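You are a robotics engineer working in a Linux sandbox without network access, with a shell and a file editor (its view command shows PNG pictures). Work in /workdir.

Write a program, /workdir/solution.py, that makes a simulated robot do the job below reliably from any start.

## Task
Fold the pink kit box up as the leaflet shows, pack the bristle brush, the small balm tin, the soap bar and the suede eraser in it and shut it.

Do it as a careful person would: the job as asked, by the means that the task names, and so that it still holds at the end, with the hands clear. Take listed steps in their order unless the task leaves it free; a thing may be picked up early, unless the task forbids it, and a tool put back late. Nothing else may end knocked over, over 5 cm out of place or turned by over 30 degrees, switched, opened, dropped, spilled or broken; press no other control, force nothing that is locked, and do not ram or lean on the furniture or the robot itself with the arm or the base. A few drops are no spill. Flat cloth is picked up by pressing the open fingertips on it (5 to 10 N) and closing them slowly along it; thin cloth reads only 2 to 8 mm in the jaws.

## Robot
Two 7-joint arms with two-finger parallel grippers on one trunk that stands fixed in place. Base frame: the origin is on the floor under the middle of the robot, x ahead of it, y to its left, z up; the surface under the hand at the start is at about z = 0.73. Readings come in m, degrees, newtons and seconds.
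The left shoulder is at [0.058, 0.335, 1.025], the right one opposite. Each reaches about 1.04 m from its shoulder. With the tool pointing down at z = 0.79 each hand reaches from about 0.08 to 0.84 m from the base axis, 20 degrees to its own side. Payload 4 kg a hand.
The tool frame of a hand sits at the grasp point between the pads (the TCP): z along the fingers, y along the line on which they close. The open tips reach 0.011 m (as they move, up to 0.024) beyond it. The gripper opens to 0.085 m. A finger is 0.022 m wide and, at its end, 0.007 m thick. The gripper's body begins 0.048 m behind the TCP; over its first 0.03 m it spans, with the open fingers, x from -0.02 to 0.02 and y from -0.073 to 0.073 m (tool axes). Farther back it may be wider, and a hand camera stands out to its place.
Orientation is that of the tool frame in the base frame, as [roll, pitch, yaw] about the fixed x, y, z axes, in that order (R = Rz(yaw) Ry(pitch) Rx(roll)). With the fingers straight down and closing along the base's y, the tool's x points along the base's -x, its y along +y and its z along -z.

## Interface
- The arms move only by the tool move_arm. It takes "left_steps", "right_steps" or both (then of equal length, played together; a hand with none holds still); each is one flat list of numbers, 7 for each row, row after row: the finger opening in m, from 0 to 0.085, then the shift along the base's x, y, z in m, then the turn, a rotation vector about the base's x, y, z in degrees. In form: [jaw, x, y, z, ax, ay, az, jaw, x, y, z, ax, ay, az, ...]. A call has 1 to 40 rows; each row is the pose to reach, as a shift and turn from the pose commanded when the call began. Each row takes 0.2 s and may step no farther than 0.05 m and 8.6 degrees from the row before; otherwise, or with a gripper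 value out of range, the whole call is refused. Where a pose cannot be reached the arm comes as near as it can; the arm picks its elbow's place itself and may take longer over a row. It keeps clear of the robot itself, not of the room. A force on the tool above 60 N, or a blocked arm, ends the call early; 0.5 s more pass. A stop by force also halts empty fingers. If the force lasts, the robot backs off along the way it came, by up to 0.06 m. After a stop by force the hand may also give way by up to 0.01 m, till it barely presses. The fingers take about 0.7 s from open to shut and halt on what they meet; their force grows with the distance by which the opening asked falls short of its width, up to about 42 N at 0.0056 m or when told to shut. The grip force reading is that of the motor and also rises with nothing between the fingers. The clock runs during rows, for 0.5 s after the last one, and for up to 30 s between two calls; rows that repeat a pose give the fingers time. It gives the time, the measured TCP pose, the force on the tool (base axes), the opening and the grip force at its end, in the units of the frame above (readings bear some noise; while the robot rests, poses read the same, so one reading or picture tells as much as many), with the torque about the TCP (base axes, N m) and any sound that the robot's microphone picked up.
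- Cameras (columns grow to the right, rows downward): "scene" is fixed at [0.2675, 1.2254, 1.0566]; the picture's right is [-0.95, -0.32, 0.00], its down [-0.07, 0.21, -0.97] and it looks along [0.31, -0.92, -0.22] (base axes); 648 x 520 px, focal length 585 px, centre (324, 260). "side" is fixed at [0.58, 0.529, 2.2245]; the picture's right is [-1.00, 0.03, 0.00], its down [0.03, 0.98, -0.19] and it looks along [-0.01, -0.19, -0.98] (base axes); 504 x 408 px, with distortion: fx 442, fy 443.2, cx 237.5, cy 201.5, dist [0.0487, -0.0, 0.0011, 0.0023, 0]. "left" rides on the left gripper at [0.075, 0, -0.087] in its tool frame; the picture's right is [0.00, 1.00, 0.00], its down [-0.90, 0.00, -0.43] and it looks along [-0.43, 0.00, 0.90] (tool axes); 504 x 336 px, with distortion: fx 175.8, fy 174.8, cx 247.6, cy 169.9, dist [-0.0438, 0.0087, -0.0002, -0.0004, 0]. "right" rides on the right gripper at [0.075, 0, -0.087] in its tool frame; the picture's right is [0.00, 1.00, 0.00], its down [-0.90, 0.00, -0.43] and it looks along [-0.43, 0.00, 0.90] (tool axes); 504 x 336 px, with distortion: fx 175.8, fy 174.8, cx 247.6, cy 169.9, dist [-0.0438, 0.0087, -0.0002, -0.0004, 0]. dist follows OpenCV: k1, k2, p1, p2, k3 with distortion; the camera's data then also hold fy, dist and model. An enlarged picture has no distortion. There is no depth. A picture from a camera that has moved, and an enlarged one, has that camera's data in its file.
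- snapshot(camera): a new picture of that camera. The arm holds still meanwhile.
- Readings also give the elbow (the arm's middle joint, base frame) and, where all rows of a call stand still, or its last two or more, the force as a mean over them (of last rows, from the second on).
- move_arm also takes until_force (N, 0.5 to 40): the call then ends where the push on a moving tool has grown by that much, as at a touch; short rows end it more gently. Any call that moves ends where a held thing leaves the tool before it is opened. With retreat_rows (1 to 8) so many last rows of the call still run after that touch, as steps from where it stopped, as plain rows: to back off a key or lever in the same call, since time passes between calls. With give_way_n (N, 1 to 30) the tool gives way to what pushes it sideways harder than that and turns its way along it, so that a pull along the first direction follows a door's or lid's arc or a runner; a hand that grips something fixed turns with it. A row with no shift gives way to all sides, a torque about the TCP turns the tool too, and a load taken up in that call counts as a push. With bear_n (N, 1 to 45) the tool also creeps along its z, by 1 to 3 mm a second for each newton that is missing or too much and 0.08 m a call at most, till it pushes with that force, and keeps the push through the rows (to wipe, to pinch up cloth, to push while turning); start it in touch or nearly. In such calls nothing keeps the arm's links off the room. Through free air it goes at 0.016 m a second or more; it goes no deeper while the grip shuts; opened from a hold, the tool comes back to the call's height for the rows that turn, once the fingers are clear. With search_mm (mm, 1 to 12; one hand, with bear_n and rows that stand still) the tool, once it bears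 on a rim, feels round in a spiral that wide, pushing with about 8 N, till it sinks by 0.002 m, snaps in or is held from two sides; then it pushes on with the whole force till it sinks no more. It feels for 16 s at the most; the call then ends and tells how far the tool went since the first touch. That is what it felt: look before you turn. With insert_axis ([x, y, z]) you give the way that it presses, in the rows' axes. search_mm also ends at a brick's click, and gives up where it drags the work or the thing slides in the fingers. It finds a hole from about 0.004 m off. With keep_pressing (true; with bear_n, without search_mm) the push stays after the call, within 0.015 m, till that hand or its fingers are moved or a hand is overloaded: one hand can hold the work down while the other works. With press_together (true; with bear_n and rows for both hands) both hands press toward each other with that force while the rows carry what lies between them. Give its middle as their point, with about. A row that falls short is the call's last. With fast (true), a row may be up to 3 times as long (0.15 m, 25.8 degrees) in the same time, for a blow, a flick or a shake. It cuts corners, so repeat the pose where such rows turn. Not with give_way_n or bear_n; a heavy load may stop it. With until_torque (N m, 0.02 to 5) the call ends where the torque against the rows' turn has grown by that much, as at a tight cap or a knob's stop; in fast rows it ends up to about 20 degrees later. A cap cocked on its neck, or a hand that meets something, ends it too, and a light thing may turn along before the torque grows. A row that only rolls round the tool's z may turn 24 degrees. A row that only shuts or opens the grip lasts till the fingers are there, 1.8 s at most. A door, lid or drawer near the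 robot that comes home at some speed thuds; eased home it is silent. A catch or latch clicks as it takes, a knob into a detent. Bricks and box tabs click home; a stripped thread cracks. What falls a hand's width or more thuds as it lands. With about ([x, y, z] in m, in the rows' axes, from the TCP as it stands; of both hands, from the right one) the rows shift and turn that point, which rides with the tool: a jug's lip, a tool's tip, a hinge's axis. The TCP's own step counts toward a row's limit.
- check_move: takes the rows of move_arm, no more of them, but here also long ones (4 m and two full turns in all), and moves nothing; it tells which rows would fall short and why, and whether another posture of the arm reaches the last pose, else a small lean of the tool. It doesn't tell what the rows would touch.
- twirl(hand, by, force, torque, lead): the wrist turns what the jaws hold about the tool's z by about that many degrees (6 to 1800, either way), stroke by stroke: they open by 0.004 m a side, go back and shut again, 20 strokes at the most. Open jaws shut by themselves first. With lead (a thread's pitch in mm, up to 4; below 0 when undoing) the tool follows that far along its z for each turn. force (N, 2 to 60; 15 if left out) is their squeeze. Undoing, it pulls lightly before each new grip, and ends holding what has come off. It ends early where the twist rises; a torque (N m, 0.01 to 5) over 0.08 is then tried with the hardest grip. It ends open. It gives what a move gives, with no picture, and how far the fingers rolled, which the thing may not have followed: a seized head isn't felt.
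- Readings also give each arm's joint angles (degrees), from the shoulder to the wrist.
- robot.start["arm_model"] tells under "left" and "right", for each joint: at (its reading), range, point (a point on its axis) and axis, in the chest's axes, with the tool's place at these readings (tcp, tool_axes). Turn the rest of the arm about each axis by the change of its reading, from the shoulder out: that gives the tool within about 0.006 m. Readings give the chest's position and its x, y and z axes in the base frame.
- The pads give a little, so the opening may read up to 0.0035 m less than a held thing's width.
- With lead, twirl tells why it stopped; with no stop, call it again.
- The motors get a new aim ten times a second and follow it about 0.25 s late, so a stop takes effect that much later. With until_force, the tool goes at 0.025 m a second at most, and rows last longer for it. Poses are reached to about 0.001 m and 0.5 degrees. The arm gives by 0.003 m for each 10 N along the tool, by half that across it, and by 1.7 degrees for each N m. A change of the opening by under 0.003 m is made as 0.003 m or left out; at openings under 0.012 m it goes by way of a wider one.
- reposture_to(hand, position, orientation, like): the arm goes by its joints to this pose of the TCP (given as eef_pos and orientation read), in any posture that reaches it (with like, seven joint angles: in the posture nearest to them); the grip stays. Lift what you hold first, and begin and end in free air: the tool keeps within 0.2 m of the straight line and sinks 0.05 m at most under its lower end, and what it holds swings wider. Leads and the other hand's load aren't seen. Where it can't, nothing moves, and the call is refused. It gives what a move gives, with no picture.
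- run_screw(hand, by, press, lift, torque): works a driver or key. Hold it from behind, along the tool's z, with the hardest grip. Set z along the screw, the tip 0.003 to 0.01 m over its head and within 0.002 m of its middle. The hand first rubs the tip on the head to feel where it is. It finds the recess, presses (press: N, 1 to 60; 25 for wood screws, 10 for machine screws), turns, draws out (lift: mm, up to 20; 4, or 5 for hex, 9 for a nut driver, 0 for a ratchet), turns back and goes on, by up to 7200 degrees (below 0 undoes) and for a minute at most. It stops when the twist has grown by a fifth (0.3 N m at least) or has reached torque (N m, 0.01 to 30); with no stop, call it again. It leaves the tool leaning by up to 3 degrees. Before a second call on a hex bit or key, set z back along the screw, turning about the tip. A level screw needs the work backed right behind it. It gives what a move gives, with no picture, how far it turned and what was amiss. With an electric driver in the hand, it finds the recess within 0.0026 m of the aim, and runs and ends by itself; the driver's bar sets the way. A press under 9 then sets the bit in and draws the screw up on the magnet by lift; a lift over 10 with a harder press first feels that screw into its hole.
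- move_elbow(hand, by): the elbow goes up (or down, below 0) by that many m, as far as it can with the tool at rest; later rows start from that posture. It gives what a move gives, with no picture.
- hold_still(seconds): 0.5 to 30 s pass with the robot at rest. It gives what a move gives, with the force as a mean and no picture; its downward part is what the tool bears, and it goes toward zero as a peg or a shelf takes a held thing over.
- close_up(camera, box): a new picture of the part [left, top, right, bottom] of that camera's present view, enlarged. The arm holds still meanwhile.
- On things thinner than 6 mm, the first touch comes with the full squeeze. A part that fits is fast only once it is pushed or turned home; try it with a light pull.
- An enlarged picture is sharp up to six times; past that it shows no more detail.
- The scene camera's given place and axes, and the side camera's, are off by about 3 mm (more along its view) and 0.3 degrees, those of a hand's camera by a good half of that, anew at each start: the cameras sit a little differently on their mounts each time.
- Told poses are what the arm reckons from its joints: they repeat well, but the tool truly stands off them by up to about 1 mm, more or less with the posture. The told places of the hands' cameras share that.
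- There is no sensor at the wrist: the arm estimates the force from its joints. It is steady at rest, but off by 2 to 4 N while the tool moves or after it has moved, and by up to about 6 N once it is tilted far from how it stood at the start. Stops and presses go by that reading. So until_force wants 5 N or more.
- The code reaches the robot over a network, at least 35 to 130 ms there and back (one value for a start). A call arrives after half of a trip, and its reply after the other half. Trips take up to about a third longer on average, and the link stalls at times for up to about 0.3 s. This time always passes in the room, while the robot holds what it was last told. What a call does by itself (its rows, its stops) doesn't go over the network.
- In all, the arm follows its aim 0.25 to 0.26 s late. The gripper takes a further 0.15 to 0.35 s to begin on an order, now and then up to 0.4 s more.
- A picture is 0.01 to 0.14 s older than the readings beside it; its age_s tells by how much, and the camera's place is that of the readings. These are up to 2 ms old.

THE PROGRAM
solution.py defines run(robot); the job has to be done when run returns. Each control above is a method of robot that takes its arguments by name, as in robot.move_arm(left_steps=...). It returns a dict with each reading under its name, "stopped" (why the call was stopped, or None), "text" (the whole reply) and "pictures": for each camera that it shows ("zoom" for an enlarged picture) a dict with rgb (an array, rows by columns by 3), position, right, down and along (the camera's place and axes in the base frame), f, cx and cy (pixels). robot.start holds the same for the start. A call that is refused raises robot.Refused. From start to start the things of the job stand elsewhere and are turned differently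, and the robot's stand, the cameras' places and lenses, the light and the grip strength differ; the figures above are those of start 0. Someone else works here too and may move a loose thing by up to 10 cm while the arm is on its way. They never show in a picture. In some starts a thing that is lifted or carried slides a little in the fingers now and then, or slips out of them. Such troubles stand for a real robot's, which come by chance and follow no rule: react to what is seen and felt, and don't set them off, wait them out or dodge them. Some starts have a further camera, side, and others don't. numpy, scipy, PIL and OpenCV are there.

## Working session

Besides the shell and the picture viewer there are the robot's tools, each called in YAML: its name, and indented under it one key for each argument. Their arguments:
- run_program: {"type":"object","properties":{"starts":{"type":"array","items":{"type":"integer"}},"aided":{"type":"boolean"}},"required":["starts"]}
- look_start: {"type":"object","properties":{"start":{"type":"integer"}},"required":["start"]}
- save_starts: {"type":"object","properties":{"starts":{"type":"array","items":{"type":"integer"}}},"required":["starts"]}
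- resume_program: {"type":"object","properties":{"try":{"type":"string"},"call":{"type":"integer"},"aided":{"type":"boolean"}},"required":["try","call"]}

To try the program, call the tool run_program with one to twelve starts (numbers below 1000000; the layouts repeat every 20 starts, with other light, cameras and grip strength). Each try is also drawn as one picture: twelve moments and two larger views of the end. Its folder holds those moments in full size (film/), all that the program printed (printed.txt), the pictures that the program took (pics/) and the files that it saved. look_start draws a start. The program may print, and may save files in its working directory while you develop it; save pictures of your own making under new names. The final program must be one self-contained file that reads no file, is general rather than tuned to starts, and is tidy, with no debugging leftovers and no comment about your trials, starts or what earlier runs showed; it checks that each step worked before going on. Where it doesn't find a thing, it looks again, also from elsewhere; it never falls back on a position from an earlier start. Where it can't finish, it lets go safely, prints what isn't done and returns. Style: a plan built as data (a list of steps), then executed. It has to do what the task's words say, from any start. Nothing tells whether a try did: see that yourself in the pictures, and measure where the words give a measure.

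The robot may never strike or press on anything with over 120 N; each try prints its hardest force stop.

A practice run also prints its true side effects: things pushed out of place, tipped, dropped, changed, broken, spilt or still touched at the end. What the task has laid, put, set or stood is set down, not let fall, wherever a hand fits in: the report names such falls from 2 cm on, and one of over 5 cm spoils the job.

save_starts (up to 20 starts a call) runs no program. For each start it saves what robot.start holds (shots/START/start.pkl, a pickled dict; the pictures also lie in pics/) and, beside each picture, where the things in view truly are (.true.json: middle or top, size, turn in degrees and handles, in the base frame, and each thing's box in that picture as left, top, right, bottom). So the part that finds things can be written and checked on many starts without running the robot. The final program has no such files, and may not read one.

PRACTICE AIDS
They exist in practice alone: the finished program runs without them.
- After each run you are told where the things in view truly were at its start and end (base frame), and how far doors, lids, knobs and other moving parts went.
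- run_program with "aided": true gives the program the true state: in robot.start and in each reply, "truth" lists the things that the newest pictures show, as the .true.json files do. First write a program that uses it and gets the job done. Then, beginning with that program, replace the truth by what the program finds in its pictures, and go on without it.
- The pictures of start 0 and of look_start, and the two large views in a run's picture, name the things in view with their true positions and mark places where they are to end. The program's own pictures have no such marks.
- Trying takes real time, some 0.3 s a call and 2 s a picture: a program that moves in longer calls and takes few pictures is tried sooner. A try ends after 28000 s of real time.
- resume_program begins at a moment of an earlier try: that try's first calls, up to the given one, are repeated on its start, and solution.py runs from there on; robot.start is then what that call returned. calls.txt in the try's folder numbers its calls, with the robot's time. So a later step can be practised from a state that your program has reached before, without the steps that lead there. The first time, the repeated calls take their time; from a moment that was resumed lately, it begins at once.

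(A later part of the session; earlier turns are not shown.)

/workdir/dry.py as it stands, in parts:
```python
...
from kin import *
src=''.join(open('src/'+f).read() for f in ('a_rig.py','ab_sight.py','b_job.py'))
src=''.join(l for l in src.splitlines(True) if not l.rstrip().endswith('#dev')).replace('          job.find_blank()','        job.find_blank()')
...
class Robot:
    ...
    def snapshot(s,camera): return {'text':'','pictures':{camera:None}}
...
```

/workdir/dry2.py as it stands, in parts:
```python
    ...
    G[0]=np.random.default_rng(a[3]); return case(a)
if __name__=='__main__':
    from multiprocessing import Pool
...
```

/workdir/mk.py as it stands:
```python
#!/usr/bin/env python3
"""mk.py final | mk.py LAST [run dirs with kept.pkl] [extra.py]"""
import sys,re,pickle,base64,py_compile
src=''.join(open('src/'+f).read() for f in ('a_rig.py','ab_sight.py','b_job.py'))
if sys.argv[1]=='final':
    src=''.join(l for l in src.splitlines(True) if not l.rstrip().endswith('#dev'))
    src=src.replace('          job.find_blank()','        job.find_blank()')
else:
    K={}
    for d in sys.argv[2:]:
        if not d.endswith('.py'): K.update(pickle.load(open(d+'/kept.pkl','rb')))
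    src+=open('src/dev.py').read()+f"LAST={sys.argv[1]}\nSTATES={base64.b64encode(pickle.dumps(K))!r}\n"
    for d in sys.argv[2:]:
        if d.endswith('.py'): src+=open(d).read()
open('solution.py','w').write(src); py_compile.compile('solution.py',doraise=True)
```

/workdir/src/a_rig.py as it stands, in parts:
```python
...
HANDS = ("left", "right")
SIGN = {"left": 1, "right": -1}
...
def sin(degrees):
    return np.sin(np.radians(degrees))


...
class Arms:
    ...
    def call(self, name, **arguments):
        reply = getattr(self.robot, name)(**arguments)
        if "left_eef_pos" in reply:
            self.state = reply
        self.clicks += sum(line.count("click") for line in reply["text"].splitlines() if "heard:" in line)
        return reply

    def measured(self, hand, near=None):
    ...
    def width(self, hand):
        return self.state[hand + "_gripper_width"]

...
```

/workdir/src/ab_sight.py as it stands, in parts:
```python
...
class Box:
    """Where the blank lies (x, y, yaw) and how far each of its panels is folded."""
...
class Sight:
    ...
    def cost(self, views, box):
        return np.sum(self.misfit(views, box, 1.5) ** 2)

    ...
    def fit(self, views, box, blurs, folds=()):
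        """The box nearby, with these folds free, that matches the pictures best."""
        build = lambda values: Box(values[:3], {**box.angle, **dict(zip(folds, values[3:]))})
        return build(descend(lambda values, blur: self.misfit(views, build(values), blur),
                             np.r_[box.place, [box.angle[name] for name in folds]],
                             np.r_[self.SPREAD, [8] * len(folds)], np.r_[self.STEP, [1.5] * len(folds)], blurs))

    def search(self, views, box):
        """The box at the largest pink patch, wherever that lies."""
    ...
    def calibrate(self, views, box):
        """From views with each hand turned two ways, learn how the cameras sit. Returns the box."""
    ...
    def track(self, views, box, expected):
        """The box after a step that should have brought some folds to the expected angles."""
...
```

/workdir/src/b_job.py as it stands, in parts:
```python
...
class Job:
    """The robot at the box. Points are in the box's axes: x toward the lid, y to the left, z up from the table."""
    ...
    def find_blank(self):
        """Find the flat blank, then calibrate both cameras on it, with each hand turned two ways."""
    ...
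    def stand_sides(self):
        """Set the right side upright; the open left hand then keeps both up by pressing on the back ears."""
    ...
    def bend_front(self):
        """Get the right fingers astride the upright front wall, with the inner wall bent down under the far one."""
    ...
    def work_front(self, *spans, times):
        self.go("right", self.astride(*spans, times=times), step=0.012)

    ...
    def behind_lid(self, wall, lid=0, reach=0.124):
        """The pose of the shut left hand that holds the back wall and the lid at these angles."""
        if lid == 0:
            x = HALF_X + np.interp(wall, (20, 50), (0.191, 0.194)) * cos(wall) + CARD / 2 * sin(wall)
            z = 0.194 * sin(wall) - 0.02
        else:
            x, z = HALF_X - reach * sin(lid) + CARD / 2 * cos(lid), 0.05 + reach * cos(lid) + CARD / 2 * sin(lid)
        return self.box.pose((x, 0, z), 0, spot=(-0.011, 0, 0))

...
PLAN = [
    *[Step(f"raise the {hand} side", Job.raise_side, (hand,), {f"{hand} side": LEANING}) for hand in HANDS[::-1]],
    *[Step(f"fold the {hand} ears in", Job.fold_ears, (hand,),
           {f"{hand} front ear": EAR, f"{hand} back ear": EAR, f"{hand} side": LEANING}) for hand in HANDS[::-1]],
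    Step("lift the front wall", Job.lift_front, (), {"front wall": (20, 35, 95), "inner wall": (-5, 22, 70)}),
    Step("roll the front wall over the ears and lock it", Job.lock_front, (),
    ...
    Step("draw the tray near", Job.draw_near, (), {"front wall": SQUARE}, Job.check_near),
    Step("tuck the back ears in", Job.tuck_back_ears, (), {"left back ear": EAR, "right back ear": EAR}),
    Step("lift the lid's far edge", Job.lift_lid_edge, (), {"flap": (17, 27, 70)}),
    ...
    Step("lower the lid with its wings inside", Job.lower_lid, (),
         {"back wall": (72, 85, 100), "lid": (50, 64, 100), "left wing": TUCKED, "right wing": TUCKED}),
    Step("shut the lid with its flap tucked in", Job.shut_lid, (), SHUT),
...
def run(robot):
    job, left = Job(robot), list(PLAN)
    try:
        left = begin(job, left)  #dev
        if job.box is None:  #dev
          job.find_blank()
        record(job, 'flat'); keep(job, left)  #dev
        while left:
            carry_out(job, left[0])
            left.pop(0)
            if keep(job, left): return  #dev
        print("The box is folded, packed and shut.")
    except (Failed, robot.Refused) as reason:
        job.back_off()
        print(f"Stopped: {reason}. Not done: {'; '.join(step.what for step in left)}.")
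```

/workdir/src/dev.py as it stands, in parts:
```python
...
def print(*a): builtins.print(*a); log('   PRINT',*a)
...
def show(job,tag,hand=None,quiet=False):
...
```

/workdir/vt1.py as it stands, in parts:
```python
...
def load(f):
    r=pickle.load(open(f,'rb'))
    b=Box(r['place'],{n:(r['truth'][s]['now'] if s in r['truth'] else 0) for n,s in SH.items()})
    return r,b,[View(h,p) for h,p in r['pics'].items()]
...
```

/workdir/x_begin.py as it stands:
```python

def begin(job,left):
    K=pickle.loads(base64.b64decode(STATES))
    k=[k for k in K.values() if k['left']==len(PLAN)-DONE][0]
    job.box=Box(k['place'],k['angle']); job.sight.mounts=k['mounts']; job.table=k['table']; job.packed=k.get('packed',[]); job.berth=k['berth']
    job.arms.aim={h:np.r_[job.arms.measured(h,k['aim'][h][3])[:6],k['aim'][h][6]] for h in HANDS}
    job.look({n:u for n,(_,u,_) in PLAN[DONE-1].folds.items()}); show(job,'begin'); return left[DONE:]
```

View /workdir/m316.png

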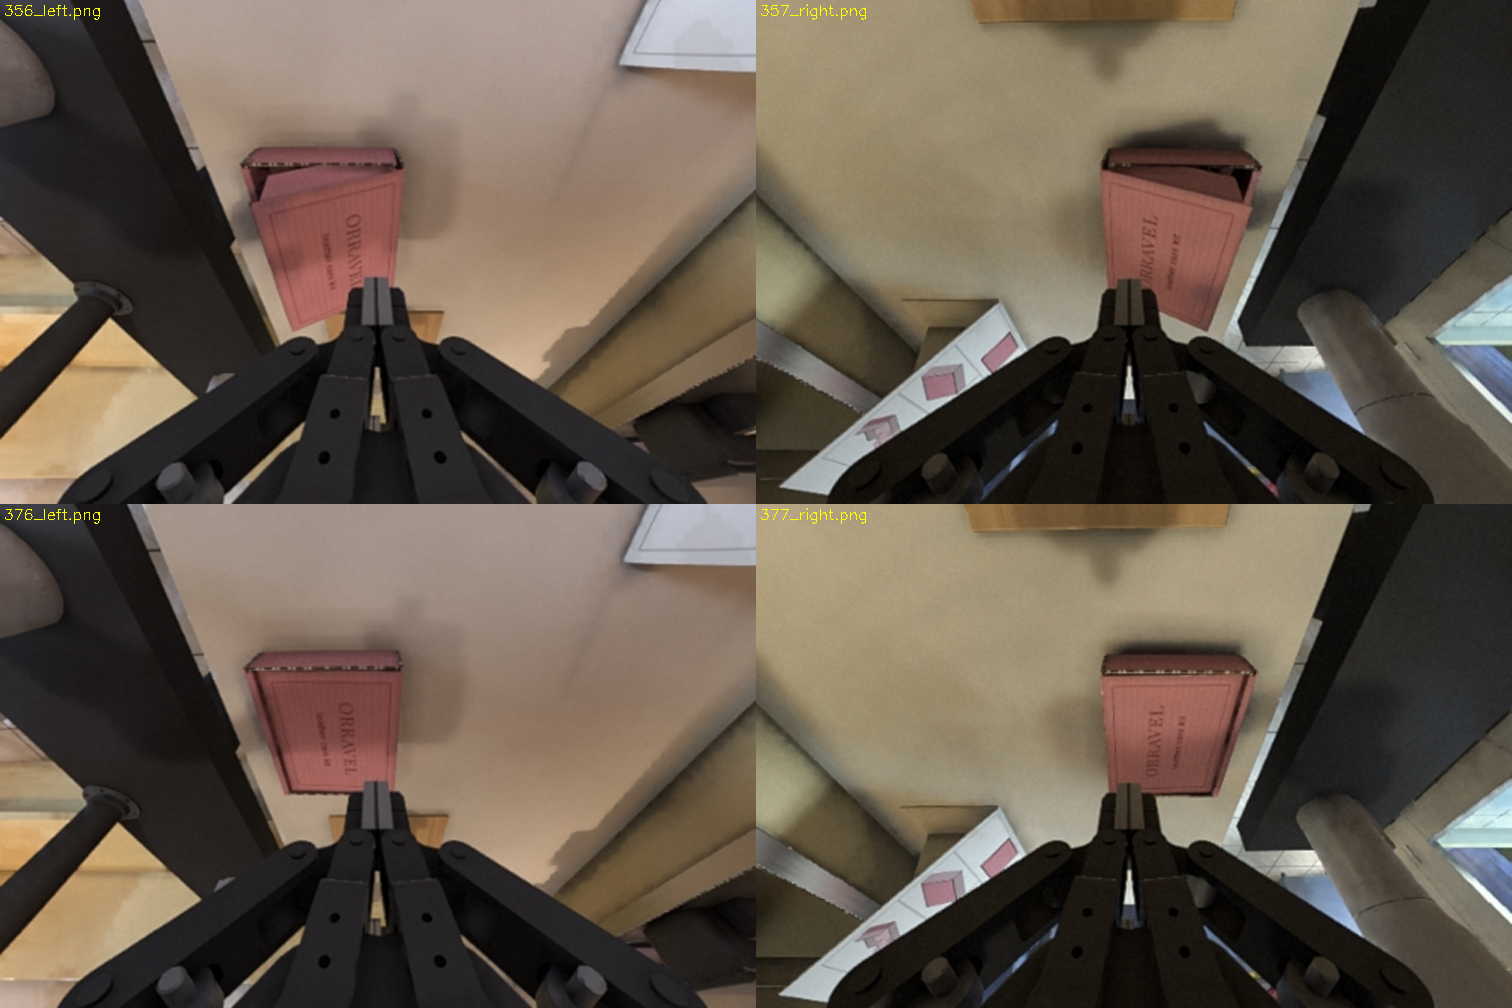

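```bash
cd /workdir && cat runs/110_start316/pics/011_left.json | head -c 500; echo; cat > shutfit.py <<'EOF'
import sys,json,glob,os,numpy as np,cv2,re
from multiprocessing import Pool
G={}
exec(''.join(l for f in ('a_rig.py','ab_sight.py','b_job.py') for l in open('src/'+f) if not l.rstrip().endswith('#dev')).replace('          job.find_blank()','        job.find_blank()'),G)
def view(f):
    d=json.load(open(f[:-4]+'.json')); d=d.get('camera',d) if isinstance(d.get('camera'),dict) else d
    d['rgb']=cv2.imread(f)[...,::-1]; return G['View'](f.split('_')[-1][:-4],d)
def one(run):
    cv2.setNumThreads(1)
    F=[f for f in sorted(glob.glob(run+'/pics/*.png')) if not os.path.basename(f).startswith('000') and re.search('left|right',f)]
    S=G['Sight'](); Box=G['Box']
    V=[view(f) for f in F[:6]]
    b=S.search(V[:2],Box((0.48,0.15,0))); b=S.calibrate(V[2:],b)
    k=-8 if run.endswith('110_start316') else -4
    W=[view(f) for f in F[k:][:2]]
    mid=(W[0].origin+W[1].origin)/2; yaw=np.degrees(np.arctan2(W[0].axes[1,0],W[0].axes[0,0]))
    ang=dict.fromkeys(G['FOLDS'],89.); ang.update({'back wall':85,'lid':65,'left wing':81,'right wing':80,'flap':91,'left back ear':94,'right back ear':94})
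    b=Box((mid[0]-0.05,mid[1]-0.05*np.sin(np.radians(yaw)),yaw),ang)
    W0=[view(f) for f in F[k-2:][:2]]
    b=S.track(W0,b,{n:u for n,(_,u,_) in G['PLAN'][-3].folds.items()})
    t=S.track(W,b,{n:u for n,(_,u,_) in G['SHUT'].items()})
    g=S.fit(W,Box(b.place,{**b.angle,'back wall':90,'lid':92}),(8,3))
    c=[S.cost(W,Box(g.place,{**g.angle,'lid':a})) for a in (92,0,6,12,18,30,60,72,78,84,90,96,102,108,120)]
    return f"{run[5:]} w{b.angle['left wing']:.0f},{b.angle['right wing']:.0f} -> bw{t.angle['back wall']:.0f} lid{t.angle['lid']:.0f} fl{t.angle['flap']:.0f} c92={c[0]:.0f} "+' '.join(f'{x-c[0]:.0f}' for x in c[1:])
if __name__=='__main__':
    with Pool(os.cpu_count()) as p:
        for l in p.imap(one,sys.argv[1:]): print(l)
EOF
export OMP_NUM_THREADS=1; nproc; time python3 shutfit.py runs/110_start31[0-35-9] runs/110_start32? runs/103_start30[013-9]
```

```text
{"position": [0.4877, 0.3485, 1.0308], "right": [1.0, -0.0014, 0.0027], "down": [-0.0029, -0.7569, 0.6536], "along": [0.0011, -0.6536, -0.7569], "f": 175.8, "cx": 247.6, "cy": 169.9, "fy": 174.8, "dist": [-0.0438, 0.0087, -0.0002, -0.0004, 0], "model": "radial", "age_s": 0.045}
1
110_start310 w79,78 -> bw87 lid96 fl91 c92=274 947 82 476 884 1520 1479 970 431 115 2 -23 80 172 385
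110_start311 w79,80 -> bw88 lid97 fl91 c92=340 995 55 464 876 1497 1481 1020 467 141 3 -56 23 101 308
110_start312 w80,79 -> bw89 lid96 fl91 c92=520 1024 85 490 930 1589 1522 1012 473 140 6 -34 47 119 302
110_start313 w83,72 -> bw89 lid96 fl91 c92=482 880 56 520 945 1642 1612 1073 490 124 -7 -62 31 133 355
110_start315 w81,80 -> bw89 lid95 fl91 c92=188 1063 32 409 832 1483 1478 1027 456 121 2 -67 22 110 327
110_start316 w81,72 -> bw89 lid95 fl91 c92=234 1062 42 399 829 1487 1480 987 453 119 -11 -32 90 189 397
110_start317 w81,83 -> bw88 lid96 fl91 c92=261 1021 52 472 895 1568 1548 1051 473 128 -2 -69 -11 53 238
110_start318 w80,82 -> bw88 lid95 fl91 c92=172 1081 66 471 904 1543 1521 1017 452 119 -0 -45 40 123 311
110_start319 w83,73 -> bw88 lid97 fl91 c92=566 1014 33 413 820 1439 1473 1023 470 132 -3 -64 24 119 346
110_start320 w80,87 -> bw87 lid97 fl91 c92=197 766 100 556 977 1645 1569 1036 463 133 0 -42 29 78 215
110_start322 w81,81 -> bw89 lid95 fl91 c92=149 1092 24 348 756 1360 1421 988 456 126 -0 -70 9 92 309
103_start300 w80,78 -> bw88 lid97 fl91 c92=184 959 91 505 918 1548 1538 1011 454 120 0 -23 82 166 372
103_start301 w81,77 -> bw89 lid96 fl91 c92=413 1097 62 443 866 1521 1528 1044 479 145 1 -43 52 144 357
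103_start303 w82,80 -> bw88 lid98 fl91 c92=492 917 67 474 905 1549 1503 980 445 129 3 -62 23 95 300
103_start304 w82,81 -> bw89 lid96 fl91 c92=420 954 73 502 918 1579 1538 1024 466 124 2 -55 9 86 286
103_start305 w81,81 -> bw88 lid96 fl91 c92=142 1031 51 440 863 1494 1484 1000 446 115 -0 -49 20 75 242
103_start306 w78,78 -> bw88 lid96 fl91 c92=802 1011 90 509 946 1588 1519 986 460 144 4 -24 63 140 351
103_start307 w81,81 -> bw89 lid96 fl91 c92=944 1130 60 449 883 1539 1498 1021 459 124 -0 -46 35 118 342
103_start308 w80,79 -> bw88 lid96 fl91 c92=621 1009 98 540 961 1626 1562 1026 458 124 5 -32 61 137 342
103_start309 w81,81 -> bw89 lid96 fl91 c92=714 1119 43 413 855 1489 1505 1004 458 127 1 -83 -25 43 240
real	2m14.605s
user	4m16.265s
sys	0m7.101s
```

```bash
cd /workdir && grep -n "snapshot\|repost" runs/110_start314/calls.txt | tr '\n' ' '; R=runs/110_start314/pics; python3 - <<'EOF'
import cv2,numpy as np
R='/workdir/runs/110_start314/pics/'
ims=[]
for n in ('115_left','136_left','224_left','234_left','116_right','137_right','225_right','235_right'):
    i=cv2.imread(R+n+'.png'); i=i[70:220,110:310] if 'left' in n else i[70:220,190:390]
    i=cv2.resize(i,None,fx=2,fy=2,interpolation=cv2.INTER_CUBIC); cv2.putText(i,n,(3,15),0,0.5,(0,255,255),1); ims.append(i)
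cv2.imwrite('/workdir/m314.png',np.vstack([np.hstack(ims[:4]),np.hstack(ims[4:])]))
EOF
echo "DONE=5" > x_d.py; ./mk.py 6 runs/093_start14 x_begin.py x_d.py
```

```text
2:2 10.5 s reposture_to 3:3 10.6 s snapshot 4:4 10.7 s snapshot 6:6 24.9 s snapshot 7:7 25.0 s snapshot 9:9 28.8 s snapshot 10:10 28.9 s snapshot 25:25 58.6 s snapshot 26:26 58.7 s snapshot 41:41 83.3 s snapshot 42:42 83.4 s snapshot 58:58 117.2 s snapshot 59:59 117.3 s snapshot 76:76 152.8 s snapshot 77:77 153.0 s snapshot 93:93 183.0 s snapshot 94:94 183.1 s snapshot 110:110 228.3 s snapshot 111:111 228.4 s snapshot 113:113 234.9 s snapshot 114:114 235.0 s snapshot 190:190 378.1 s snapshot 191:191 378.2 s snapshot 199:199 411.5 s snapshot 200:200 411.6 s snapshot 208:208 445.1 s snapshot 209:209 445.2 s snapshot 
```

View /workdir/m314.png

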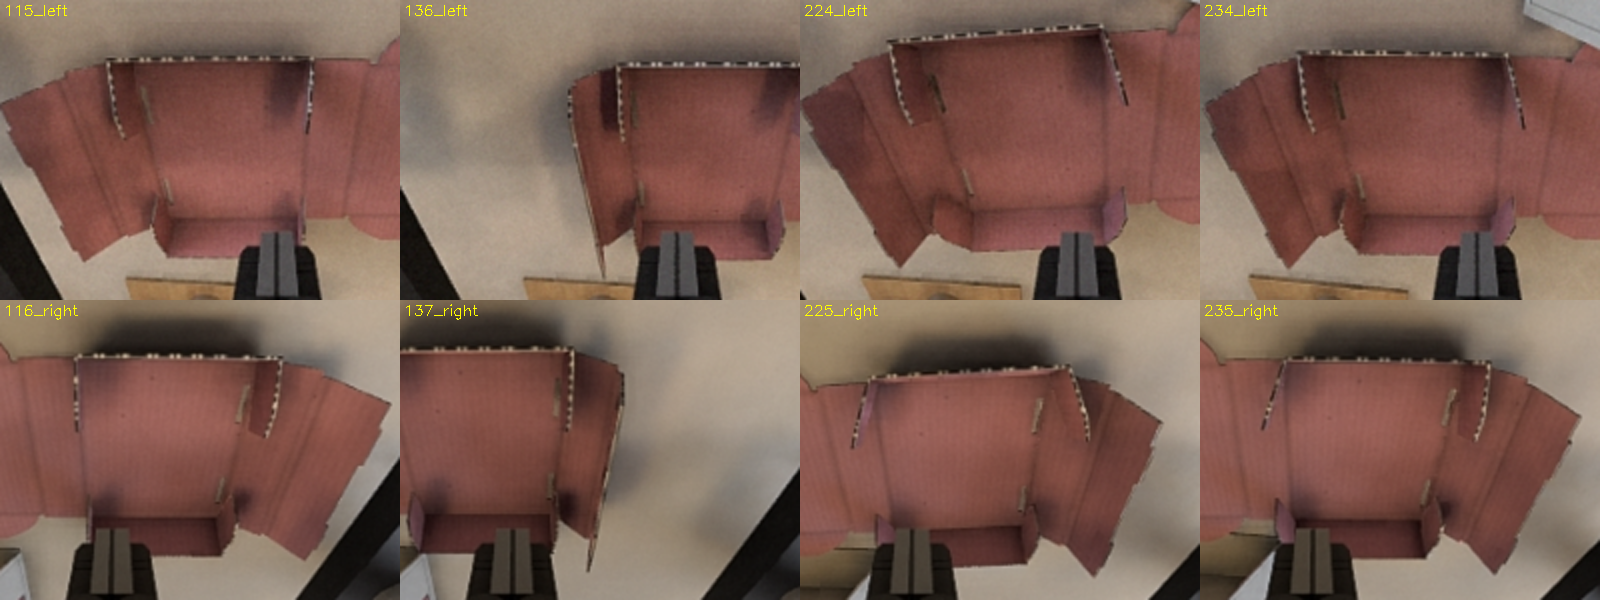

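resume_program:
  try: "110_start314"
  call: 94
  aided: true

```text
start 314: the program crashed; ended at 183 s after 0 calls; force stops 0; side effects: none; picture: runs/111_start314/film.png
truly, at the start (base frame, m): pink kit box middle [0.458, 0.115, 0.731], turned -85.0 degrees; bristle brush middle [0.505, -0.21, 0.749], turned -90.0 degrees; pink kit box inside top [0.459, 0.116, 0.733], turned -85.0 degrees; small balm tin middle [0.43, -0.145, 0.748], turned -90.0 degrees; soap bar middle [0.425, -0.238, 0.748], turned -86.0 degrees; suede eraser middle [0.352, -0.18, 0.747], turned -95.0 degrees; goods board middle [0.43, -0.19, 0.734], turned -90.0 degrees; pink kit box back wall middle [0.559, 0.124, 0.731], turned to -0.0 degrees (shut 90.0, open 0.0); pink kit box right back ear middle [0.568, 0.008, 0.731], turned to 0.0 degrees (shut 90.0, open 0.0); pink kit box right side middle [0.467, 0.0, 0.731], turned to 0.0 degrees (shut 90.0, open 0.0); pink kit box lid middle [0.654, 0.132, 0.731], turned to 0.0 degrees (shut 90.0, open 0.0); pink kit box left back ear middle [0.548, 0.239, 0.731], turned to 0.0 degrees (shut 90.0, open 0.0); pink kit box right lid wing middle [0.666, 0.027, 0.731], turned to 0.0 degrees (shut 90.0, open 0.0); pink kit box left side middle [0.448, 0.231, 0.731], turned to 0.0 degrees (shut 90.0, open 0.0); pink kit box front wall middle [0.357, 0.107, 0.731], turned to -0.0 degrees (shut 90.0, open 0.0); pink kit box left lid wing middle [0.649, 0.237, 0.731], turned to 0.0 degrees (shut 90.0, open 0.0)
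truly, at the end (base frame, m): pink kit box middle [0.462, 0.116, 0.732], turned -85.0 degrees; bristle brush middle [0.505, -0.21, 0.749], turned -90.0 degrees; pink kit box inside top [0.464, 0.116, 0.733], turned -85.0 degrees; small balm tin middle [0.43, -0.145, 0.748], turned -90.0 degrees; soap bar middle [0.425, -0.238, 0.748], turned -86.0 degrees; suede eraser middle [0.352, -0.18, 0.747], turned -95.0 degrees; pink kit box left back ear middle [0.528, 0.196, 0.764], turned to 92.1 degrees (shut 90.0, open 0.0); pink kit box right back ear middle [0.542, 0.049, 0.764], turned to 88.9 degrees (shut 90.0, open 0.0); pink kit box right side middle [0.471, 0.017, 0.755], turned to 70.5 degrees (shut 90.0, open 0.0); pink kit box left side middle [0.454, 0.216, 0.755], turned to 70.7 degrees (shut 90.0, open 0.0); pink kit box right front ear middle [0.395, 0.038, 0.764], turned to 89.0 degrees (shut 90.0, open 0.0); pink kit box left front ear middle [0.383, 0.182, 0.764], turned to 89.0 degrees (shut 90.0, open 0.0); pink kit box back wall middle [0.563, 0.125, 0.732], turned to 0.0 degrees (shut 90.0, open 0.0); pink kit box inner wall middle [0.327, 0.105, 0.783], turned to 19.4 degrees (shut 90.0, open 0.0); pink kit box front wall middle [0.366, 0.108, 0.746], turned to 34.9 degrees (shut 90.0, open 0.0); pink kit box wall top middle [0.343, 0.106, 0.762], turned to 1.1 degrees (shut 90.0, open 0.0)
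truly, parts that move: pink kit box back wall turns from 90 (shut) to 0 (open) degrees: -0 at the start, -0 to -0 on the way, 0 at the end; pink kit box right back ear turns from 90 (shut) to 0 (open) degrees: 0 at the start, -3.8 to 172 on the way, 88.9 at the end; pink kit box right side turns from 90 (shut) to 0 (open) degrees: 0 at the start, 0 to 136.8 on the way, 70.5 at the end; pink kit box lid turns from 90 (shut) to 0 (open) degrees: 0 at the start, 0 to 0 on the way, 0 at the end; pink kit box left back ear turns from 90 (shut) to 0 (open) degrees: 0 at the start, -4.4 to 172 on the way, 92.1 at the end; pink kit box right lid wing turns from 90 (shut) to 0 (open) degrees: 0 at the start, 0 to 0 on the way, 0 at the end; pink kit box left side turns from 90 (shut) to 0 (open) degrees: 0 at the start, 0 to 137.1 on the way, 70.7 at the end; pink kit box front wall turns from 90 (shut) to 0 (open) degrees: -0 at the start, -0.1 to 75.8 on the way, 34.9 at the end
Traceback (most recent call last):
  File "solution.py", line 1222, in run
    left = begin(job, left)  #dev
  File "solution.py", line 1324, in begin
    job.box=Box(k['place'],k['angle']); job.sight.mounts=k['mounts']; job.table=k['table']; job.packed=k.get('packed',[]); job.berth=k['berth']
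                                                                                                                                     ~^^^^^^^^^
KeyError: 'berth'
```

```bash
cd /workdir && cut -c1-170 runs/111_start314/log.txt | awk '/pressing/{if(p)next;p=1} !/pressing/{p=0} {print}' | head -50; sed -n 95,125p runs/110_start314/calls.txt | tr '\n' ' '
```

```text
95 192.8 s move_arm 96 194.8 s move_arm 97 197.3 s move_arm 98 199.5 s move_arm 99 203.1 s move_arm 100 207.4 s move_arm 101 209.2 s move_arm 102 210.4 s move_arm 103 213.4 s move_arm 104 215.2 s move_arm 105 216.0 s move_arm 106 217.4 s move_arm 107 219.8 s move_arm 108 222.6 s move_arm 109 228.2 s move_arm 110 228.3 s snapshot 111 228.4 s snapshot 112 234.8 s move_arm 113 234.9 s snapshot 114 235.0 s snapshot 115 248.1 s move_arm 116 250.1 s move_arm 117 252.5 s move_arm 118 254.8 s move_arm 119 259.3 s move_arm 120 262.2 s move_arm 121 263.2 s move_arm 122 265.6 s move_arm 123 268.6 s move_arm 124 270.8 s move_arm 125 272.2 s move_arm 
```

```bash
cd /workdir && cat > mkstate.py <<'EOF'
"""mkstate.py RUN DONE PICNUMBER(left) -> x_state.py : resume a final-build try after a look"""
import sys,pickle,base64
from shutfit import *
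run,done,pic=sys.argv[1],int(sys.argv[2]),int(sys.argv[3])
F=[f for f in sorted(glob.glob(run+'/pics/*.png')) if not os.path.basename(f).startswith('000') and re.search('left|right',f)]
S=G['Sight'](); Box=G['Box']; V=[view(f) for f in F[:6]]
b=S.search(V[:2],Box((0.48,0.15,0))); b=S.calibrate(V[2:],b); berth=min(.44,b.place[0]-.078)
ang=dict(b.angle)
for st in G['PLAN'][:done]: ang.update({n:u for n,(_,u,_) in st.folds.items()})
W=[view(f'{run}/pics/{pic:03d}_left.png'),view(f'{run}/pics/{pic+1:03d}_right.png')]
t=S.track(W,S.search(W,Box(b.place,ang)),{n:u for n,(_,u,_) in G['PLAN'][done-1].folds.items()})
print(b.place,t.place,{k:round(v) for k,v in t.angle.items()},S.mounts)
k=dict(place=t.place,angle=t.angle,mounts=S.mounts,table={v.hand:v.table for v in W},berth=berth)
open('x_state.py','w').write(f'''
DONE={done}
def begin(job,left):
    k=pickle.loads(base64.b64decode({base64.b64encode(pickle.dumps(k))!r}))
    job.box=Box(k['place'],k['angle']); job.sight.mounts=k['mounts']; job.table=k['table']; job.berth=k['berth']
    job.packed=[n for s in PLAN[:DONE] if s.action is Job.pack for n in s.arguments[-1:]]
    job.arms.aim={{h:np.r_[job.arms.measured(h,90*SIGN[h])[:6],0] for h in HANDS}}
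    [job.view(h) for h in HANDS]; job.sight.share=(1,1); show(job,'begin'); return left[DONE:]
''')
EOF
export OMP_NUM_THREADS=1; python3 mkstate.py runs/110_start314 5 115 && ./mk.py 6 x_state.py
```

```text
[0.45759971 0.11572566 4.88015469] [0.46263451 0.11637027 5.05706784] {'front wall': 34, 'wall top': 0, 'inner wall': 21, 'back wall': 0, 'lid': 0, 'flap': 0, 'left side': 70, 'left front ear': 90, 'left back ear': 90, 'left wing': 0, 'right side': 70, 'right front ear': 90, 'right back ear': 90, 'right wing': 0} {'left': array([ 0.19156832, -0.37908829,  0.53182822, -0.03792438, -0.15951518,
       -0.12048143]), 'right': array([-0.15760186,  1.79773766,  1.09282327, -0.10123961,  0.10967599,
        0.10046605])}
```

resume_program:
  try: "110_start314"
  call: 94
  aided: true

```text
start 314: the program ran to its end; ended at 243 s after 26 calls; force stops 0; side effects: none; picture: runs/112_start314/film.png
truly, at the start (base frame, m): pink kit box middle [0.458, 0.115, 0.731], turned -85.0 degrees; bristle brush middle [0.505, -0.21, 0.749], turned -90.0 degrees; pink kit box inside top [0.459, 0.116, 0.733], turned -85.0 degrees; small balm tin middle [0.43, -0.145, 0.748], turned -90.0 degrees; soap bar middle [0.425, -0.238, 0.748], turned -86.0 degrees; suede eraser middle [0.352, -0.18, 0.747], turned -95.0 degrees; goods board middle [0.43, -0.19, 0.734], turned -90.0 degrees; pink kit box back wall middle [0.559, 0.124, 0.731], turned to -0.0 degrees (shut 90.0, open 0.0); pink kit box right back ear middle [0.568, 0.008, 0.731], turned to 0.0 degrees (shut 90.0, open 0.0); pink kit box right side middle [0.467, 0.0, 0.731], turned to 0.0 degrees (shut 90.0, open 0.0); pink kit box lid middle [0.654, 0.132, 0.731], turned to 0.0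 degrees (shut 90.0, open 0.0); pink kit box left back ear middle [0.548, 0.239, 0.731], turned to 0.0 degrees (shut 90.0, open 0.0); pink kit box right lid wing middle [0.666, 0.027, 0.731], turned to 0.0 degrees (shut 90.0, open 0.0); pink kit box left side middle [0.448, 0.231, 0.731], turned to 0.0 degrees (shut 90.0, open 0.0); pink kit box front wall middle [0.357, 0.107, 0.731], turned to -0.0 degrees (shut 90.0, open 0.0); pink kit box left lid wing middle [0.649, 0.237, 0.731], turned to 0.0 degrees (shut 90.0, open 0.0)
truly, at the end (base frame, m): pink kit box middle [0.462, 0.116, 0.732], turned -85.0 degrees; bristle brush middle [0.505, -0.21, 0.749], turned -90.0 degrees; pink kit box inside top [0.464, 0.116, 0.733], turned -85.0 degrees; small balm tin middle [0.43, -0.145, 0.748], turned -90.0 degrees; soap bar middle [0.425, -0.238, 0.748], turned -86.0 degrees; suede eraser middle [0.352, -0.18, 0.747], turned -95.0 degrees; pink kit box left back ear middle [0.529, 0.186, 0.756], turned to 92.1 degrees (shut 90.0, open 0.0); pink kit box right back ear middle [0.541, 0.058, 0.756], turned to 88.9 degrees (shut 90.0, open 0.0); pink kit box left side middle [0.455, 0.207, 0.756], turned to 89.1 degrees (shut 90.0, open 0.0); pink kit box right side middle [0.47, 0.024, 0.756], turned to 89.1 degrees (shut 90.0, open 0.0); pink kit box wall top middle [0.389, 0.11, 0.781], turned to 85.6 degrees (shut 90.0, open 0.0); pink kit box left front ear middle [0.384, 0.172, 0.756], turned to 89.6 degrees (shut 90.0, open 0.0); pink kit box right front ear middle [0.395, 0.047, 0.756], turned to 89.6 degrees (shut 90.0, open 0.0); pink kit box back wall middle [0.563, 0.124, 0.731], turned to -0.0 degrees (shut 90.0, open 0.0); pink kit box inner wall middle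 [0.393, 0.11, 0.757], turned to 93.5 degrees (shut 90.0, open 0.0); pink kit box front wall middle [0.386, 0.109, 0.756], turned to 89.4 degrees (shut 90.0, open 0.0)
truly, parts that move: pink kit box back wall turns from 90 (shut) to 0 (open) degrees: -0 at the start, -0.7 to -0 on the way, -0 at the end; pink kit box right back ear turns from 90 (shut) to 0 (open) degrees: 0 at the start, 0 to 91.1 on the way, 88.9 at the end; pink kit box right side turns from 90 (shut) to 0 (open) degrees: 0 at the start, 0 to 92 on the way, 89.1 at the end; pink kit box lid turns from 90 (shut) to 0 (open) degrees: 0 at the start, 0 to 0 on the way, -0 at the end; pink kit box left back ear turns from 90 (shut) to 0 (open) degrees: 0 at the start, 0 to 93.6 on the way, 92.1 at the end; pink kit box right lid wing turns from 90 (shut) to 0 (open) degrees: 0 at the start, 0 to 0 on the way, 0 at the end; pink kit box left side turns from 90 (shut) to 0 (open) degrees: 0 at the start, 0 to 92 on the way, 89.1 at the end; pink kit box front wall turns from 90 (shut) to 0 (open) degrees: -0 at the start, -0 to 90.7 on the way, 89.4 at the end
```

```bash
cd /workdir && cut -c1-170 runs/112_start314/log.txt | awk '/pressing/{if(p)next;p=1} !/pressing/{p=0} {print}' | grep -v drag | head -40
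```

```text
[2] begin: sL=71 sR=70 fw=35 in=19 box 462,116,5
[2] == flat  t=183 [462.6 116.4   5.1] m1.00 fw=34/35 in=21/19 sL=70/71 feL=90/89 beL=90/92 sR=70/70 feR=90/89 beR=90/89 err [0.2 0.2 0.3] J l59,93,14 r64,115,7
[5] ears: sL=92 sR=92 fw=34 in=19 box 462,117,5 |l z35 e2,-0,6 F1,-1,12
[6] off: sL=92 sR=92 fw?=34 in?=19 box 462,117,5 |l z34 e2,-1,6 F1,-1,11
[8] below: sL=92 sR=92 fw=84 top=14 in=94 box 466,117,6 |l z33 e2,-0,4 F-0,-0,9 |r z50 e2,0,3 F1,-1,6
[9] upright: sL=92 sR=92 fw=90 top=11 in=99 box 466,117,6 |l z33 e2,-0,4 F-0,-0,9 |r z48 e1,-0,3 F-2,-2,4
[10] roll w=16.0: sL=92 sR=92 fw=91 top=27 in=134 box 466,117,6 |l z33 e1,-0,4 F-0,-0,9 |r z27 e5,0,6 F3,-4,12
   STOP 11 row 4 (left hand): the held thing left the tool; the commanded pose is now the measured on
[13] squeeze w=12.1: sL=92 sR=92 fw=91 top=42 in=129 box 463,115,4 |r z26 e1,1,3 F-1,-4,7
   STOP 16 row 3 (right hand): the held thing left the tool; the commanded pose is now the measured o
   NOTE 16 heard: click, click
[17] pressing: sL=89 sR=89 fw=90 top=84 in=97 box 462,116,5 |l z51 e3,0,11 F-2,2,34
[20] before home: sL=89 sR=89 fw=89 top=85 in=94 box 462,116,5 |l z64 e1,0,-1 F1,1,-0
[22] home: sL=89 sR=89 fw=91 top=87 in=94 box 462,116,5 |l z51 e3,-2,14 F-2,3,32
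[26] == lock_front  t=243 [462.5 115.9   5. ] m0.98 fw=89/89 top=89/86 in=90/94 sL=89/89 sR=89/89 err [0.1 0.1 0.2] J l14,90,20 r17,117,62
```

```bash
cd /workdir && ls runs/110_start314/film; cat > probe.py <<'EOF'
import numpy as np
def run(robot):
    s=robot.start
    for h in ('left','right'): print(h,s[h+'_eef_pos'],s[h+'_orientation'],s[h+'_contact_force'],s[h+'_gripper_width'],s[h+'_joint angles'])
    print([l for l in s['text'].split('\n') if not l.startswith(('left','right','chest','time','truth'))])
    robot.close_up(camera='scene',box=[200,200,480,400])
    for c in ('left','right'): robot.snapshot(camera=c)
EOF
cp probe.py solution.py
```

```text
00_0s.png
01_39s.png
02_62s.png
03_80s.png
04_105s.png
05_129s.png
06_169s.png
07_203s.png
08_262s.png
09_308s.png
10_392s.png
11_453s.png
```

resume_program:
  try: "110_start314"
  call: 100
  aided: true

```text
start 314: the program ran to its end; ended at 208 s after 3 calls; force stops 0; side effects: ck box inner is still touched; ck box right back ear is still touched; ck box left back ear is still touched; picture: runs/113_start314/film.png
truly, at the start (base frame, m): pink kit box middle [0.458, 0.115, 0.731], turned -85.0 degrees; bristle brush middle [0.505, -0.21, 0.749], turned -90.0 degrees; pink kit box inside top [0.459, 0.116, 0.733], turned -85.0 degrees; small balm tin middle [0.43, -0.145, 0.748], turned -90.0 degrees; soap bar middle [0.425, -0.238, 0.748], turned -86.0 degrees; suede eraser middle [0.352, -0.18, 0.747], turned -95.0 degrees; goods board middle [0.43, -0.19, 0.734], turned -90.0 degrees; pink kit box back wall middle [0.559, 0.124, 0.731], turned to -0.0 degrees (shut 90.0, open 0.0); pink kit box right back ear middle [0.568, 0.008, 0.731], turned to 0.0 degrees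 (shut 90.0, open 0.0); pink kit box right side middle [0.467, 0.0, 0.731], turned to 0.0 degrees (shut 90.0, open 0.0); pink kit box lid middle [0.654, 0.132, 0.731], turned to 0.0 degrees (shut 90.0, open 0.0); pink kit box left back ear middle [0.548, 0.239, 0.731], turned to 0.0 degrees (shut 90.0, open 0.0); pink kit box right lid wing middle [0.666, 0.027, 0.731], turned to 0.0 degrees (shut 90.0, open 0.0); pink kit box left side middle [0.448, 0.231, 0.731], turned to 0.0 degrees (shut 90.0, open 0.0); pink kit box front wall middle [0.357, 0.107, 0.731], turned to -0.0 degrees (shut 90.0, open 0.0); pink kit box left lid wing middle [0.649, 0.237, 0.731], turned to 0.0 degrees (shut 90.0, open 0.0)
truly, at the end (base frame, m): pink kit box middle [0.466, 0.117, 0.731], turned -84.0 degrees; bristle brush middle [0.505, -0.21, 0.749], turned -90.0 degrees; pink kit box inside top [0.468, 0.117, 0.733], turned -84.0 degrees; small balm tin middle [0.43, -0.145, 0.748], turned -90.0 degrees; soap bar middle [0.425, -0.238, 0.748], turned -86.0 degrees; suede eraser middle [0.352, -0.18, 0.747], turned -95.0 degrees; pink kit box inner wall middle [0.413, 0.111, 0.798], turned to 48.5 degrees (shut 90.0, open 0.0); pink kit box back wall middle [0.567, 0.127, 0.732], turned to 0.0 degrees (shut 90.0, open 0.0); pink kit box wall top middle [0.391, 0.109, 0.784], turned to 12.9 degrees (shut 90.0, open 0.0); pink kit box right back ear middle [0.545, 0.061, 0.755], turned to 91.4 degrees (shut 90.0, open 0.0); pink kit box left back ear middle [0.53, 0.187, 0.755], turned to 93.6 degrees (shut 90.0, open 0.0); pink kit box right front ear middle [0.4, 0.048, 0.755], turned to 90.0 degrees (shut 90.0, open 0.0); pink kit box front wall middle [0.39, 0.109, 0.756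], turned to 90.5 degrees (shut 90.0, open 0.0); pink kit box right side middle [0.475, 0.026, 0.756], turned to 91.6 degrees (shut 90.0, open 0.0); pink kit box left side middle [0.456, 0.207, 0.756], turned to 91.6 degrees (shut 90.0, open 0.0); pink kit box left front ear middle [0.387, 0.17, 0.755], turned to 90.0 degrees (shut 90.0, open 0.0)
truly, parts that move: pink kit box back wall turns from 90 (shut) to 0 (open) degrees: -0 at the start, -0 to -0 on the way, 0 at the end; pink kit box right back ear turns from 90 (shut) to 0 (open) degrees: 0 at the start, 0 to 91.4 on the way, 91.4 at the end; pink kit box right side turns from 90 (shut) to 0 (open) degrees: 0 at the start, 0 to 92 on the way, 91.6 at the end; pink kit box lid turns from 90 (shut) to 0 (open) degrees: 0 at the start, 0 to 0 on the way, -0 at the end; pink kit box left back ear turns from 90 (shut) to 0 (open) degrees: 0 at the start, 0 to 93.6 on the way, 93.6 at the end; pink kit box right lid wing turns from 90 (shut) to 0 (open) degrees: 0 at the start, 0 to 0 on the way, 0 at the end; pink kit box left side turns from 90 (shut) to 0 (open) degrees: 0 at the start, 0 to 92 on the way, 91.6 at the end; pink kit box front wall turns from 90 (shut) to 0 (open) degrees: -0 at the start, -0 to 90.5 on the way, 90.5 at the end
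left [0.5398, 0.1236, 0.7738] [179.9, -0.2, 5.0] [-0.1, -1.4, 3.5] 0.0851 [12.0, 48.7, -18.8, 89.7, 20.1, 44.8, -44.2]
right [0.4038, 0.0699, 0.8191] [179.3, -18.0, 95.3] [-1.4, -2.2, 1.9] 0.0497 [11.6, 49.3, -48.2, 100.5, 38.8, 34.6, 20.2]
['stopped in row 17 (left hand): the held thing left the tool; the commanded pose is now the measured one']
```

resume_program:
  try: "110_start314"
  call: 103
  aided: true

```text
start 314: the program ran to its end; ended at 214 s after 3 calls; force stops 0; side effects: ck box front is still touched; ck box roll is still touched; ck box inner is still touched; ck box right back ear is still touched; ck box left back ear is still touched; picture: runs/114_start314/film.png
truly, at the start (base frame, m): pink kit box middle [0.458, 0.115, 0.731], turned -85.0 degrees; bristle brush middle [0.505, -0.21, 0.749], turned -90.0 degrees; pink kit box inside top [0.459, 0.116, 0.733], turned -85.0 degrees; small balm tin middle [0.43, -0.145, 0.748], turned -90.0 degrees; soap bar middle [0.425, -0.238, 0.748], turned -86.0 degrees; suede eraser middle [0.352, -0.18, 0.747], turned -95.0 degrees; goods board middle [0.43, -0.19, 0.734], turned -90.0 degrees; pink kit box back wall middle [0.559, 0.124, 0.731], turned to -0.0 degrees (shut 90.0, open 0.0); pink kit box right back ear middle [0.568, 0.008, 0.731], turned to 0.0 degrees (shut 90.0, open 0.0); pink kit box right side middle [0.467, 0.0, 0.731], turned to 0.0 degrees (shut 90.0, open 0.0); pink kit box lid middle [0.654, 0.132, 0.731], turned to 0.0 degrees (shut 90.0, open 0.0); pink kit box left back ear middle [0.548, 0.239, 0.731], turned to 0.0 degrees (shut 90.0, open 0.0); pink kit box right lid wing middle [0.666, 0.027, 0.731], turned to 0.0 degrees (shut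 90.0, open 0.0); pink kit box left side middle [0.448, 0.231, 0.731], turned to 0.0 degrees (shut 90.0, open 0.0); pink kit box front wall middle [0.357, 0.107, 0.731], turned to -0.0 degrees (shut 90.0, open 0.0); pink kit box left lid wing middle [0.649, 0.237, 0.731], turned to 0.0 degrees (shut 90.0, open 0.0)
truly, at the end (base frame, m): pink kit box middle [0.467, 0.117, 0.731], turned -84.0 degrees; bristle brush middle [0.505, -0.21, 0.749], turned -90.0 degrees; pink kit box inside top [0.468, 0.117, 0.733], turned -84.0 degrees; small balm tin middle [0.43, -0.145, 0.748], turned -90.0 degrees; soap bar middle [0.425, -0.238, 0.748], turned -86.0 degrees; suede eraser middle [0.352, -0.18, 0.747], turned -95.0 degrees; pink kit box wall top middle [0.386, 0.108, 0.784], turned to 9.8 degrees (shut 90.0, open 0.0); pink kit box right front ear middle [0.4, 0.048, 0.755], turned to 90.0 degrees (shut 90.0, open 0.0); pink kit box inner wall middle [0.41, 0.111, 0.786], turned to 87.9 degrees (shut 90.0, open 0.0); pink kit box front wall middle [0.388, 0.108, 0.756], turned to 84.3 degrees (shut 90.0, open 0.0); pink kit box back wall middle [0.567, 0.127, 0.732], turned to 0.0 degrees (shut 90.0, open 0.0); pink kit box right back ear middle [0.545, 0.061, 0.755], turned to 93.0 degrees (shut 90.0, open 0.0); pink kit box left back ear middle [0.53, 0.187, 0.755], turned to 95.1 degrees (shut 90.0, open 0.0); pink kit box right side middle [0.476, 0.026, 0.756], turned to 92.0 degrees (shut 90.0, open 0.0); pink kit box left front ear middle [0.387, 0.17, 0.755], turned to 90.0 degrees (shut 90.0, open 0.0); pink kit box left side middle [0.457, 0.207, 0.756], turned to 92.0 degrees (shut 90.0, open 0.0)
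truly, parts that move: pink kit box back wall turns from 90 (shut) to 0 (open) degrees: -0 at the start, -0 to -0 on the way, 0 at the end; pink kit box right back ear turns from 90 (shut) to 0 (open) degrees: 0 at the start, 0 to 93 on the way, 93 at the end; pink kit box right side turns from 90 (shut) to 0 (open) degrees: 0 at the start, 0 to 92 on the way, 92 at the end; pink kit box lid turns from 90 (shut) to 0 (open) degrees: 0 at the start, 0 to 0 on the way, 0 at the end; pink kit box left back ear turns from 90 (shut) to 0 (open) degrees: 0 at the start, 0 to 95.1 on the way, 95.1 at the end; pink kit box right lid wing turns from 90 (shut) to 0 (open) degrees: 0 at the start, 0 to 0 on the way, 0 at the end; pink kit box left side turns from 90 (shut) to 0 (open) degrees: 0 at the start, 0 to 92 on the way, 92 at the end; pink kit box front wall turns from 90 (shut) to 0 (open) degrees: -0 at the start, -0 to 90.5 on the way, 84.3 at the end
left [0.5389, 0.1233, 0.7724] [179.9, -0.5, 5.0] [0.5, -0.8, 9.5] 0.0864 [12.2, 48.7, -18.6, 90.1, 20.3, 44.2, -44.4]
right [0.3975, 0.0715, 0.7858] [179.4, -18.5, 95.3] [-3.0, -1.2, 19.3] 0.0344 [14.0, 51.5, -44.2, 102.5, 41.2, 28.9, 18.2]
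[]
```

```bash
cd /workdir && ls runs/113_start314/pics runs/114_start314/pics | tr '\n' ' '; python3 - <<'EOF'
import cv2,numpy as np,glob
rows=[]
for r in ('113','114'):
    F=sorted(glob.glob(f'/workdir/runs/{r}_start314/pics/*.png'))[-3:]
    rows.append(np.hstack([cv2.resize(cv2.imread(f),(560,380)) for f in F]))
cv2.imwrite('/workdir/m314b.png',np.vstack(rows))
EOF
```

```text
runs/113_start314/pics: 128_zoom.json 128_zoom.png 129_left.json 129_left.png 130_right.json 130_right.png  runs/114_start314/pics: 132_zoom.json 132_zoom.png 133_left.json 133_left.png 134_right.json 134_right.png 
```

View /workdir/m314b.png

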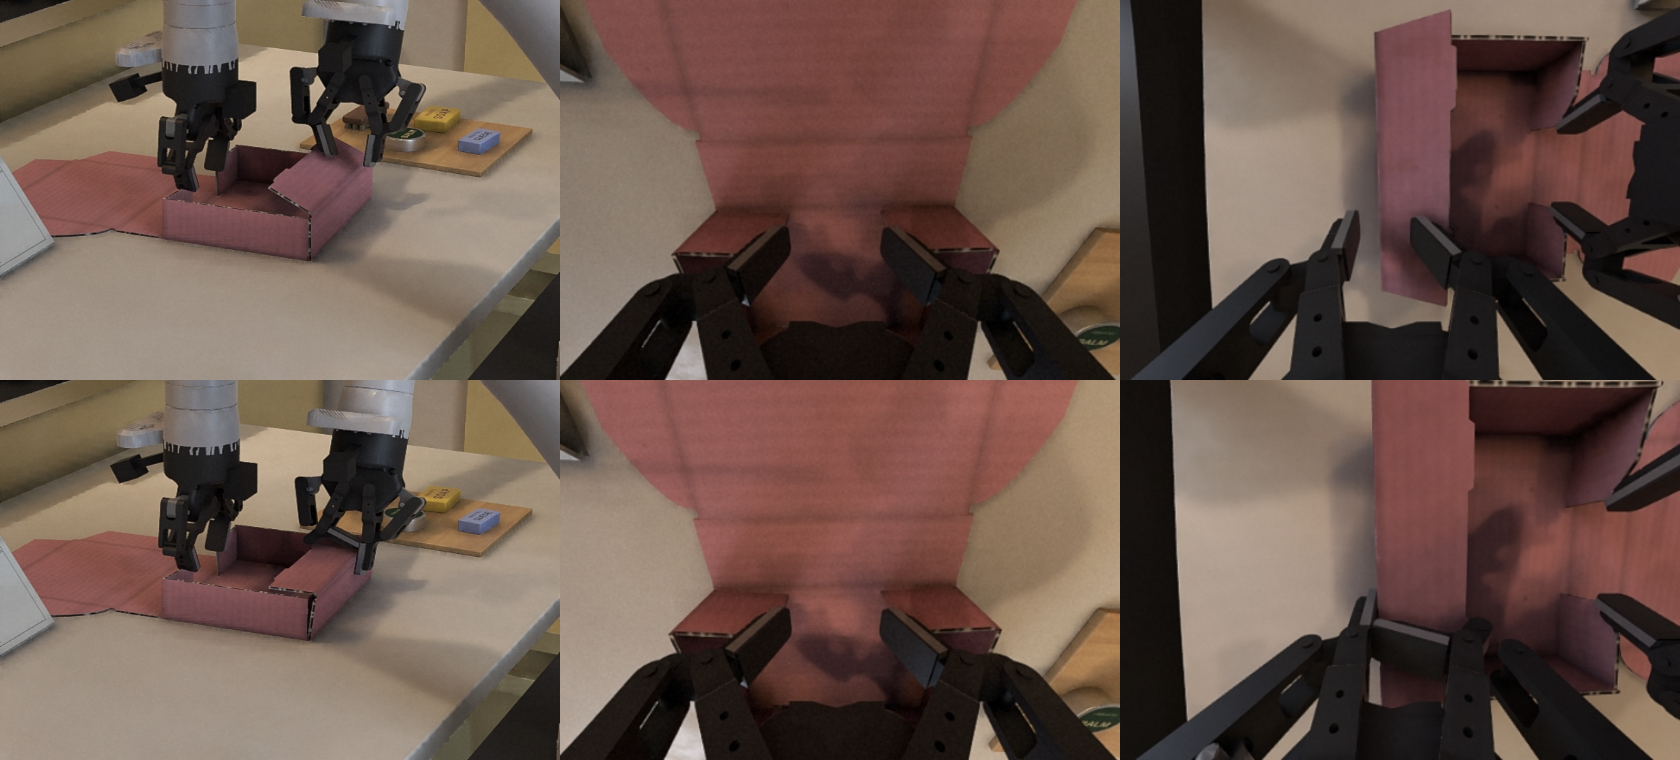

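```bash
cd /workdir && cat > x_bend.py <<'EOF'

def _lock(self):
    self.stand_sides()
    true=self.box; self.box=Box(self.box.place+(DX,0,0),self.box.angle)
    _show=globals()['show']
    def sh(job,tag,*a):
        if tag in ('below','upright'): job.arms.call('close_up',camera='scene',box=[280,230,440,360])
        _show(job,tag,*a)
    globals()['show']=sh
    self.bend_front()
    self.work_front((-76, -41, 36), (-77, -47, 29), (-77, -55, 23), (-78, -62, 20), *[(-78, -65, 19)] * 2, times=2)
    show(self, f'roll w={self.arms.width("right")*1000:.1f}', 'both')
    raise SystemExit
def run(robot):
    job=Job(robot); begin(job,list(PLAN))
    try: _lock(job)
    except SystemExit: pass
EOF
echo "DX=0.004" > x_d.py; ./mk.py 6 x_state.py x_bend.py x_d.py
```

```text
(no output)
```

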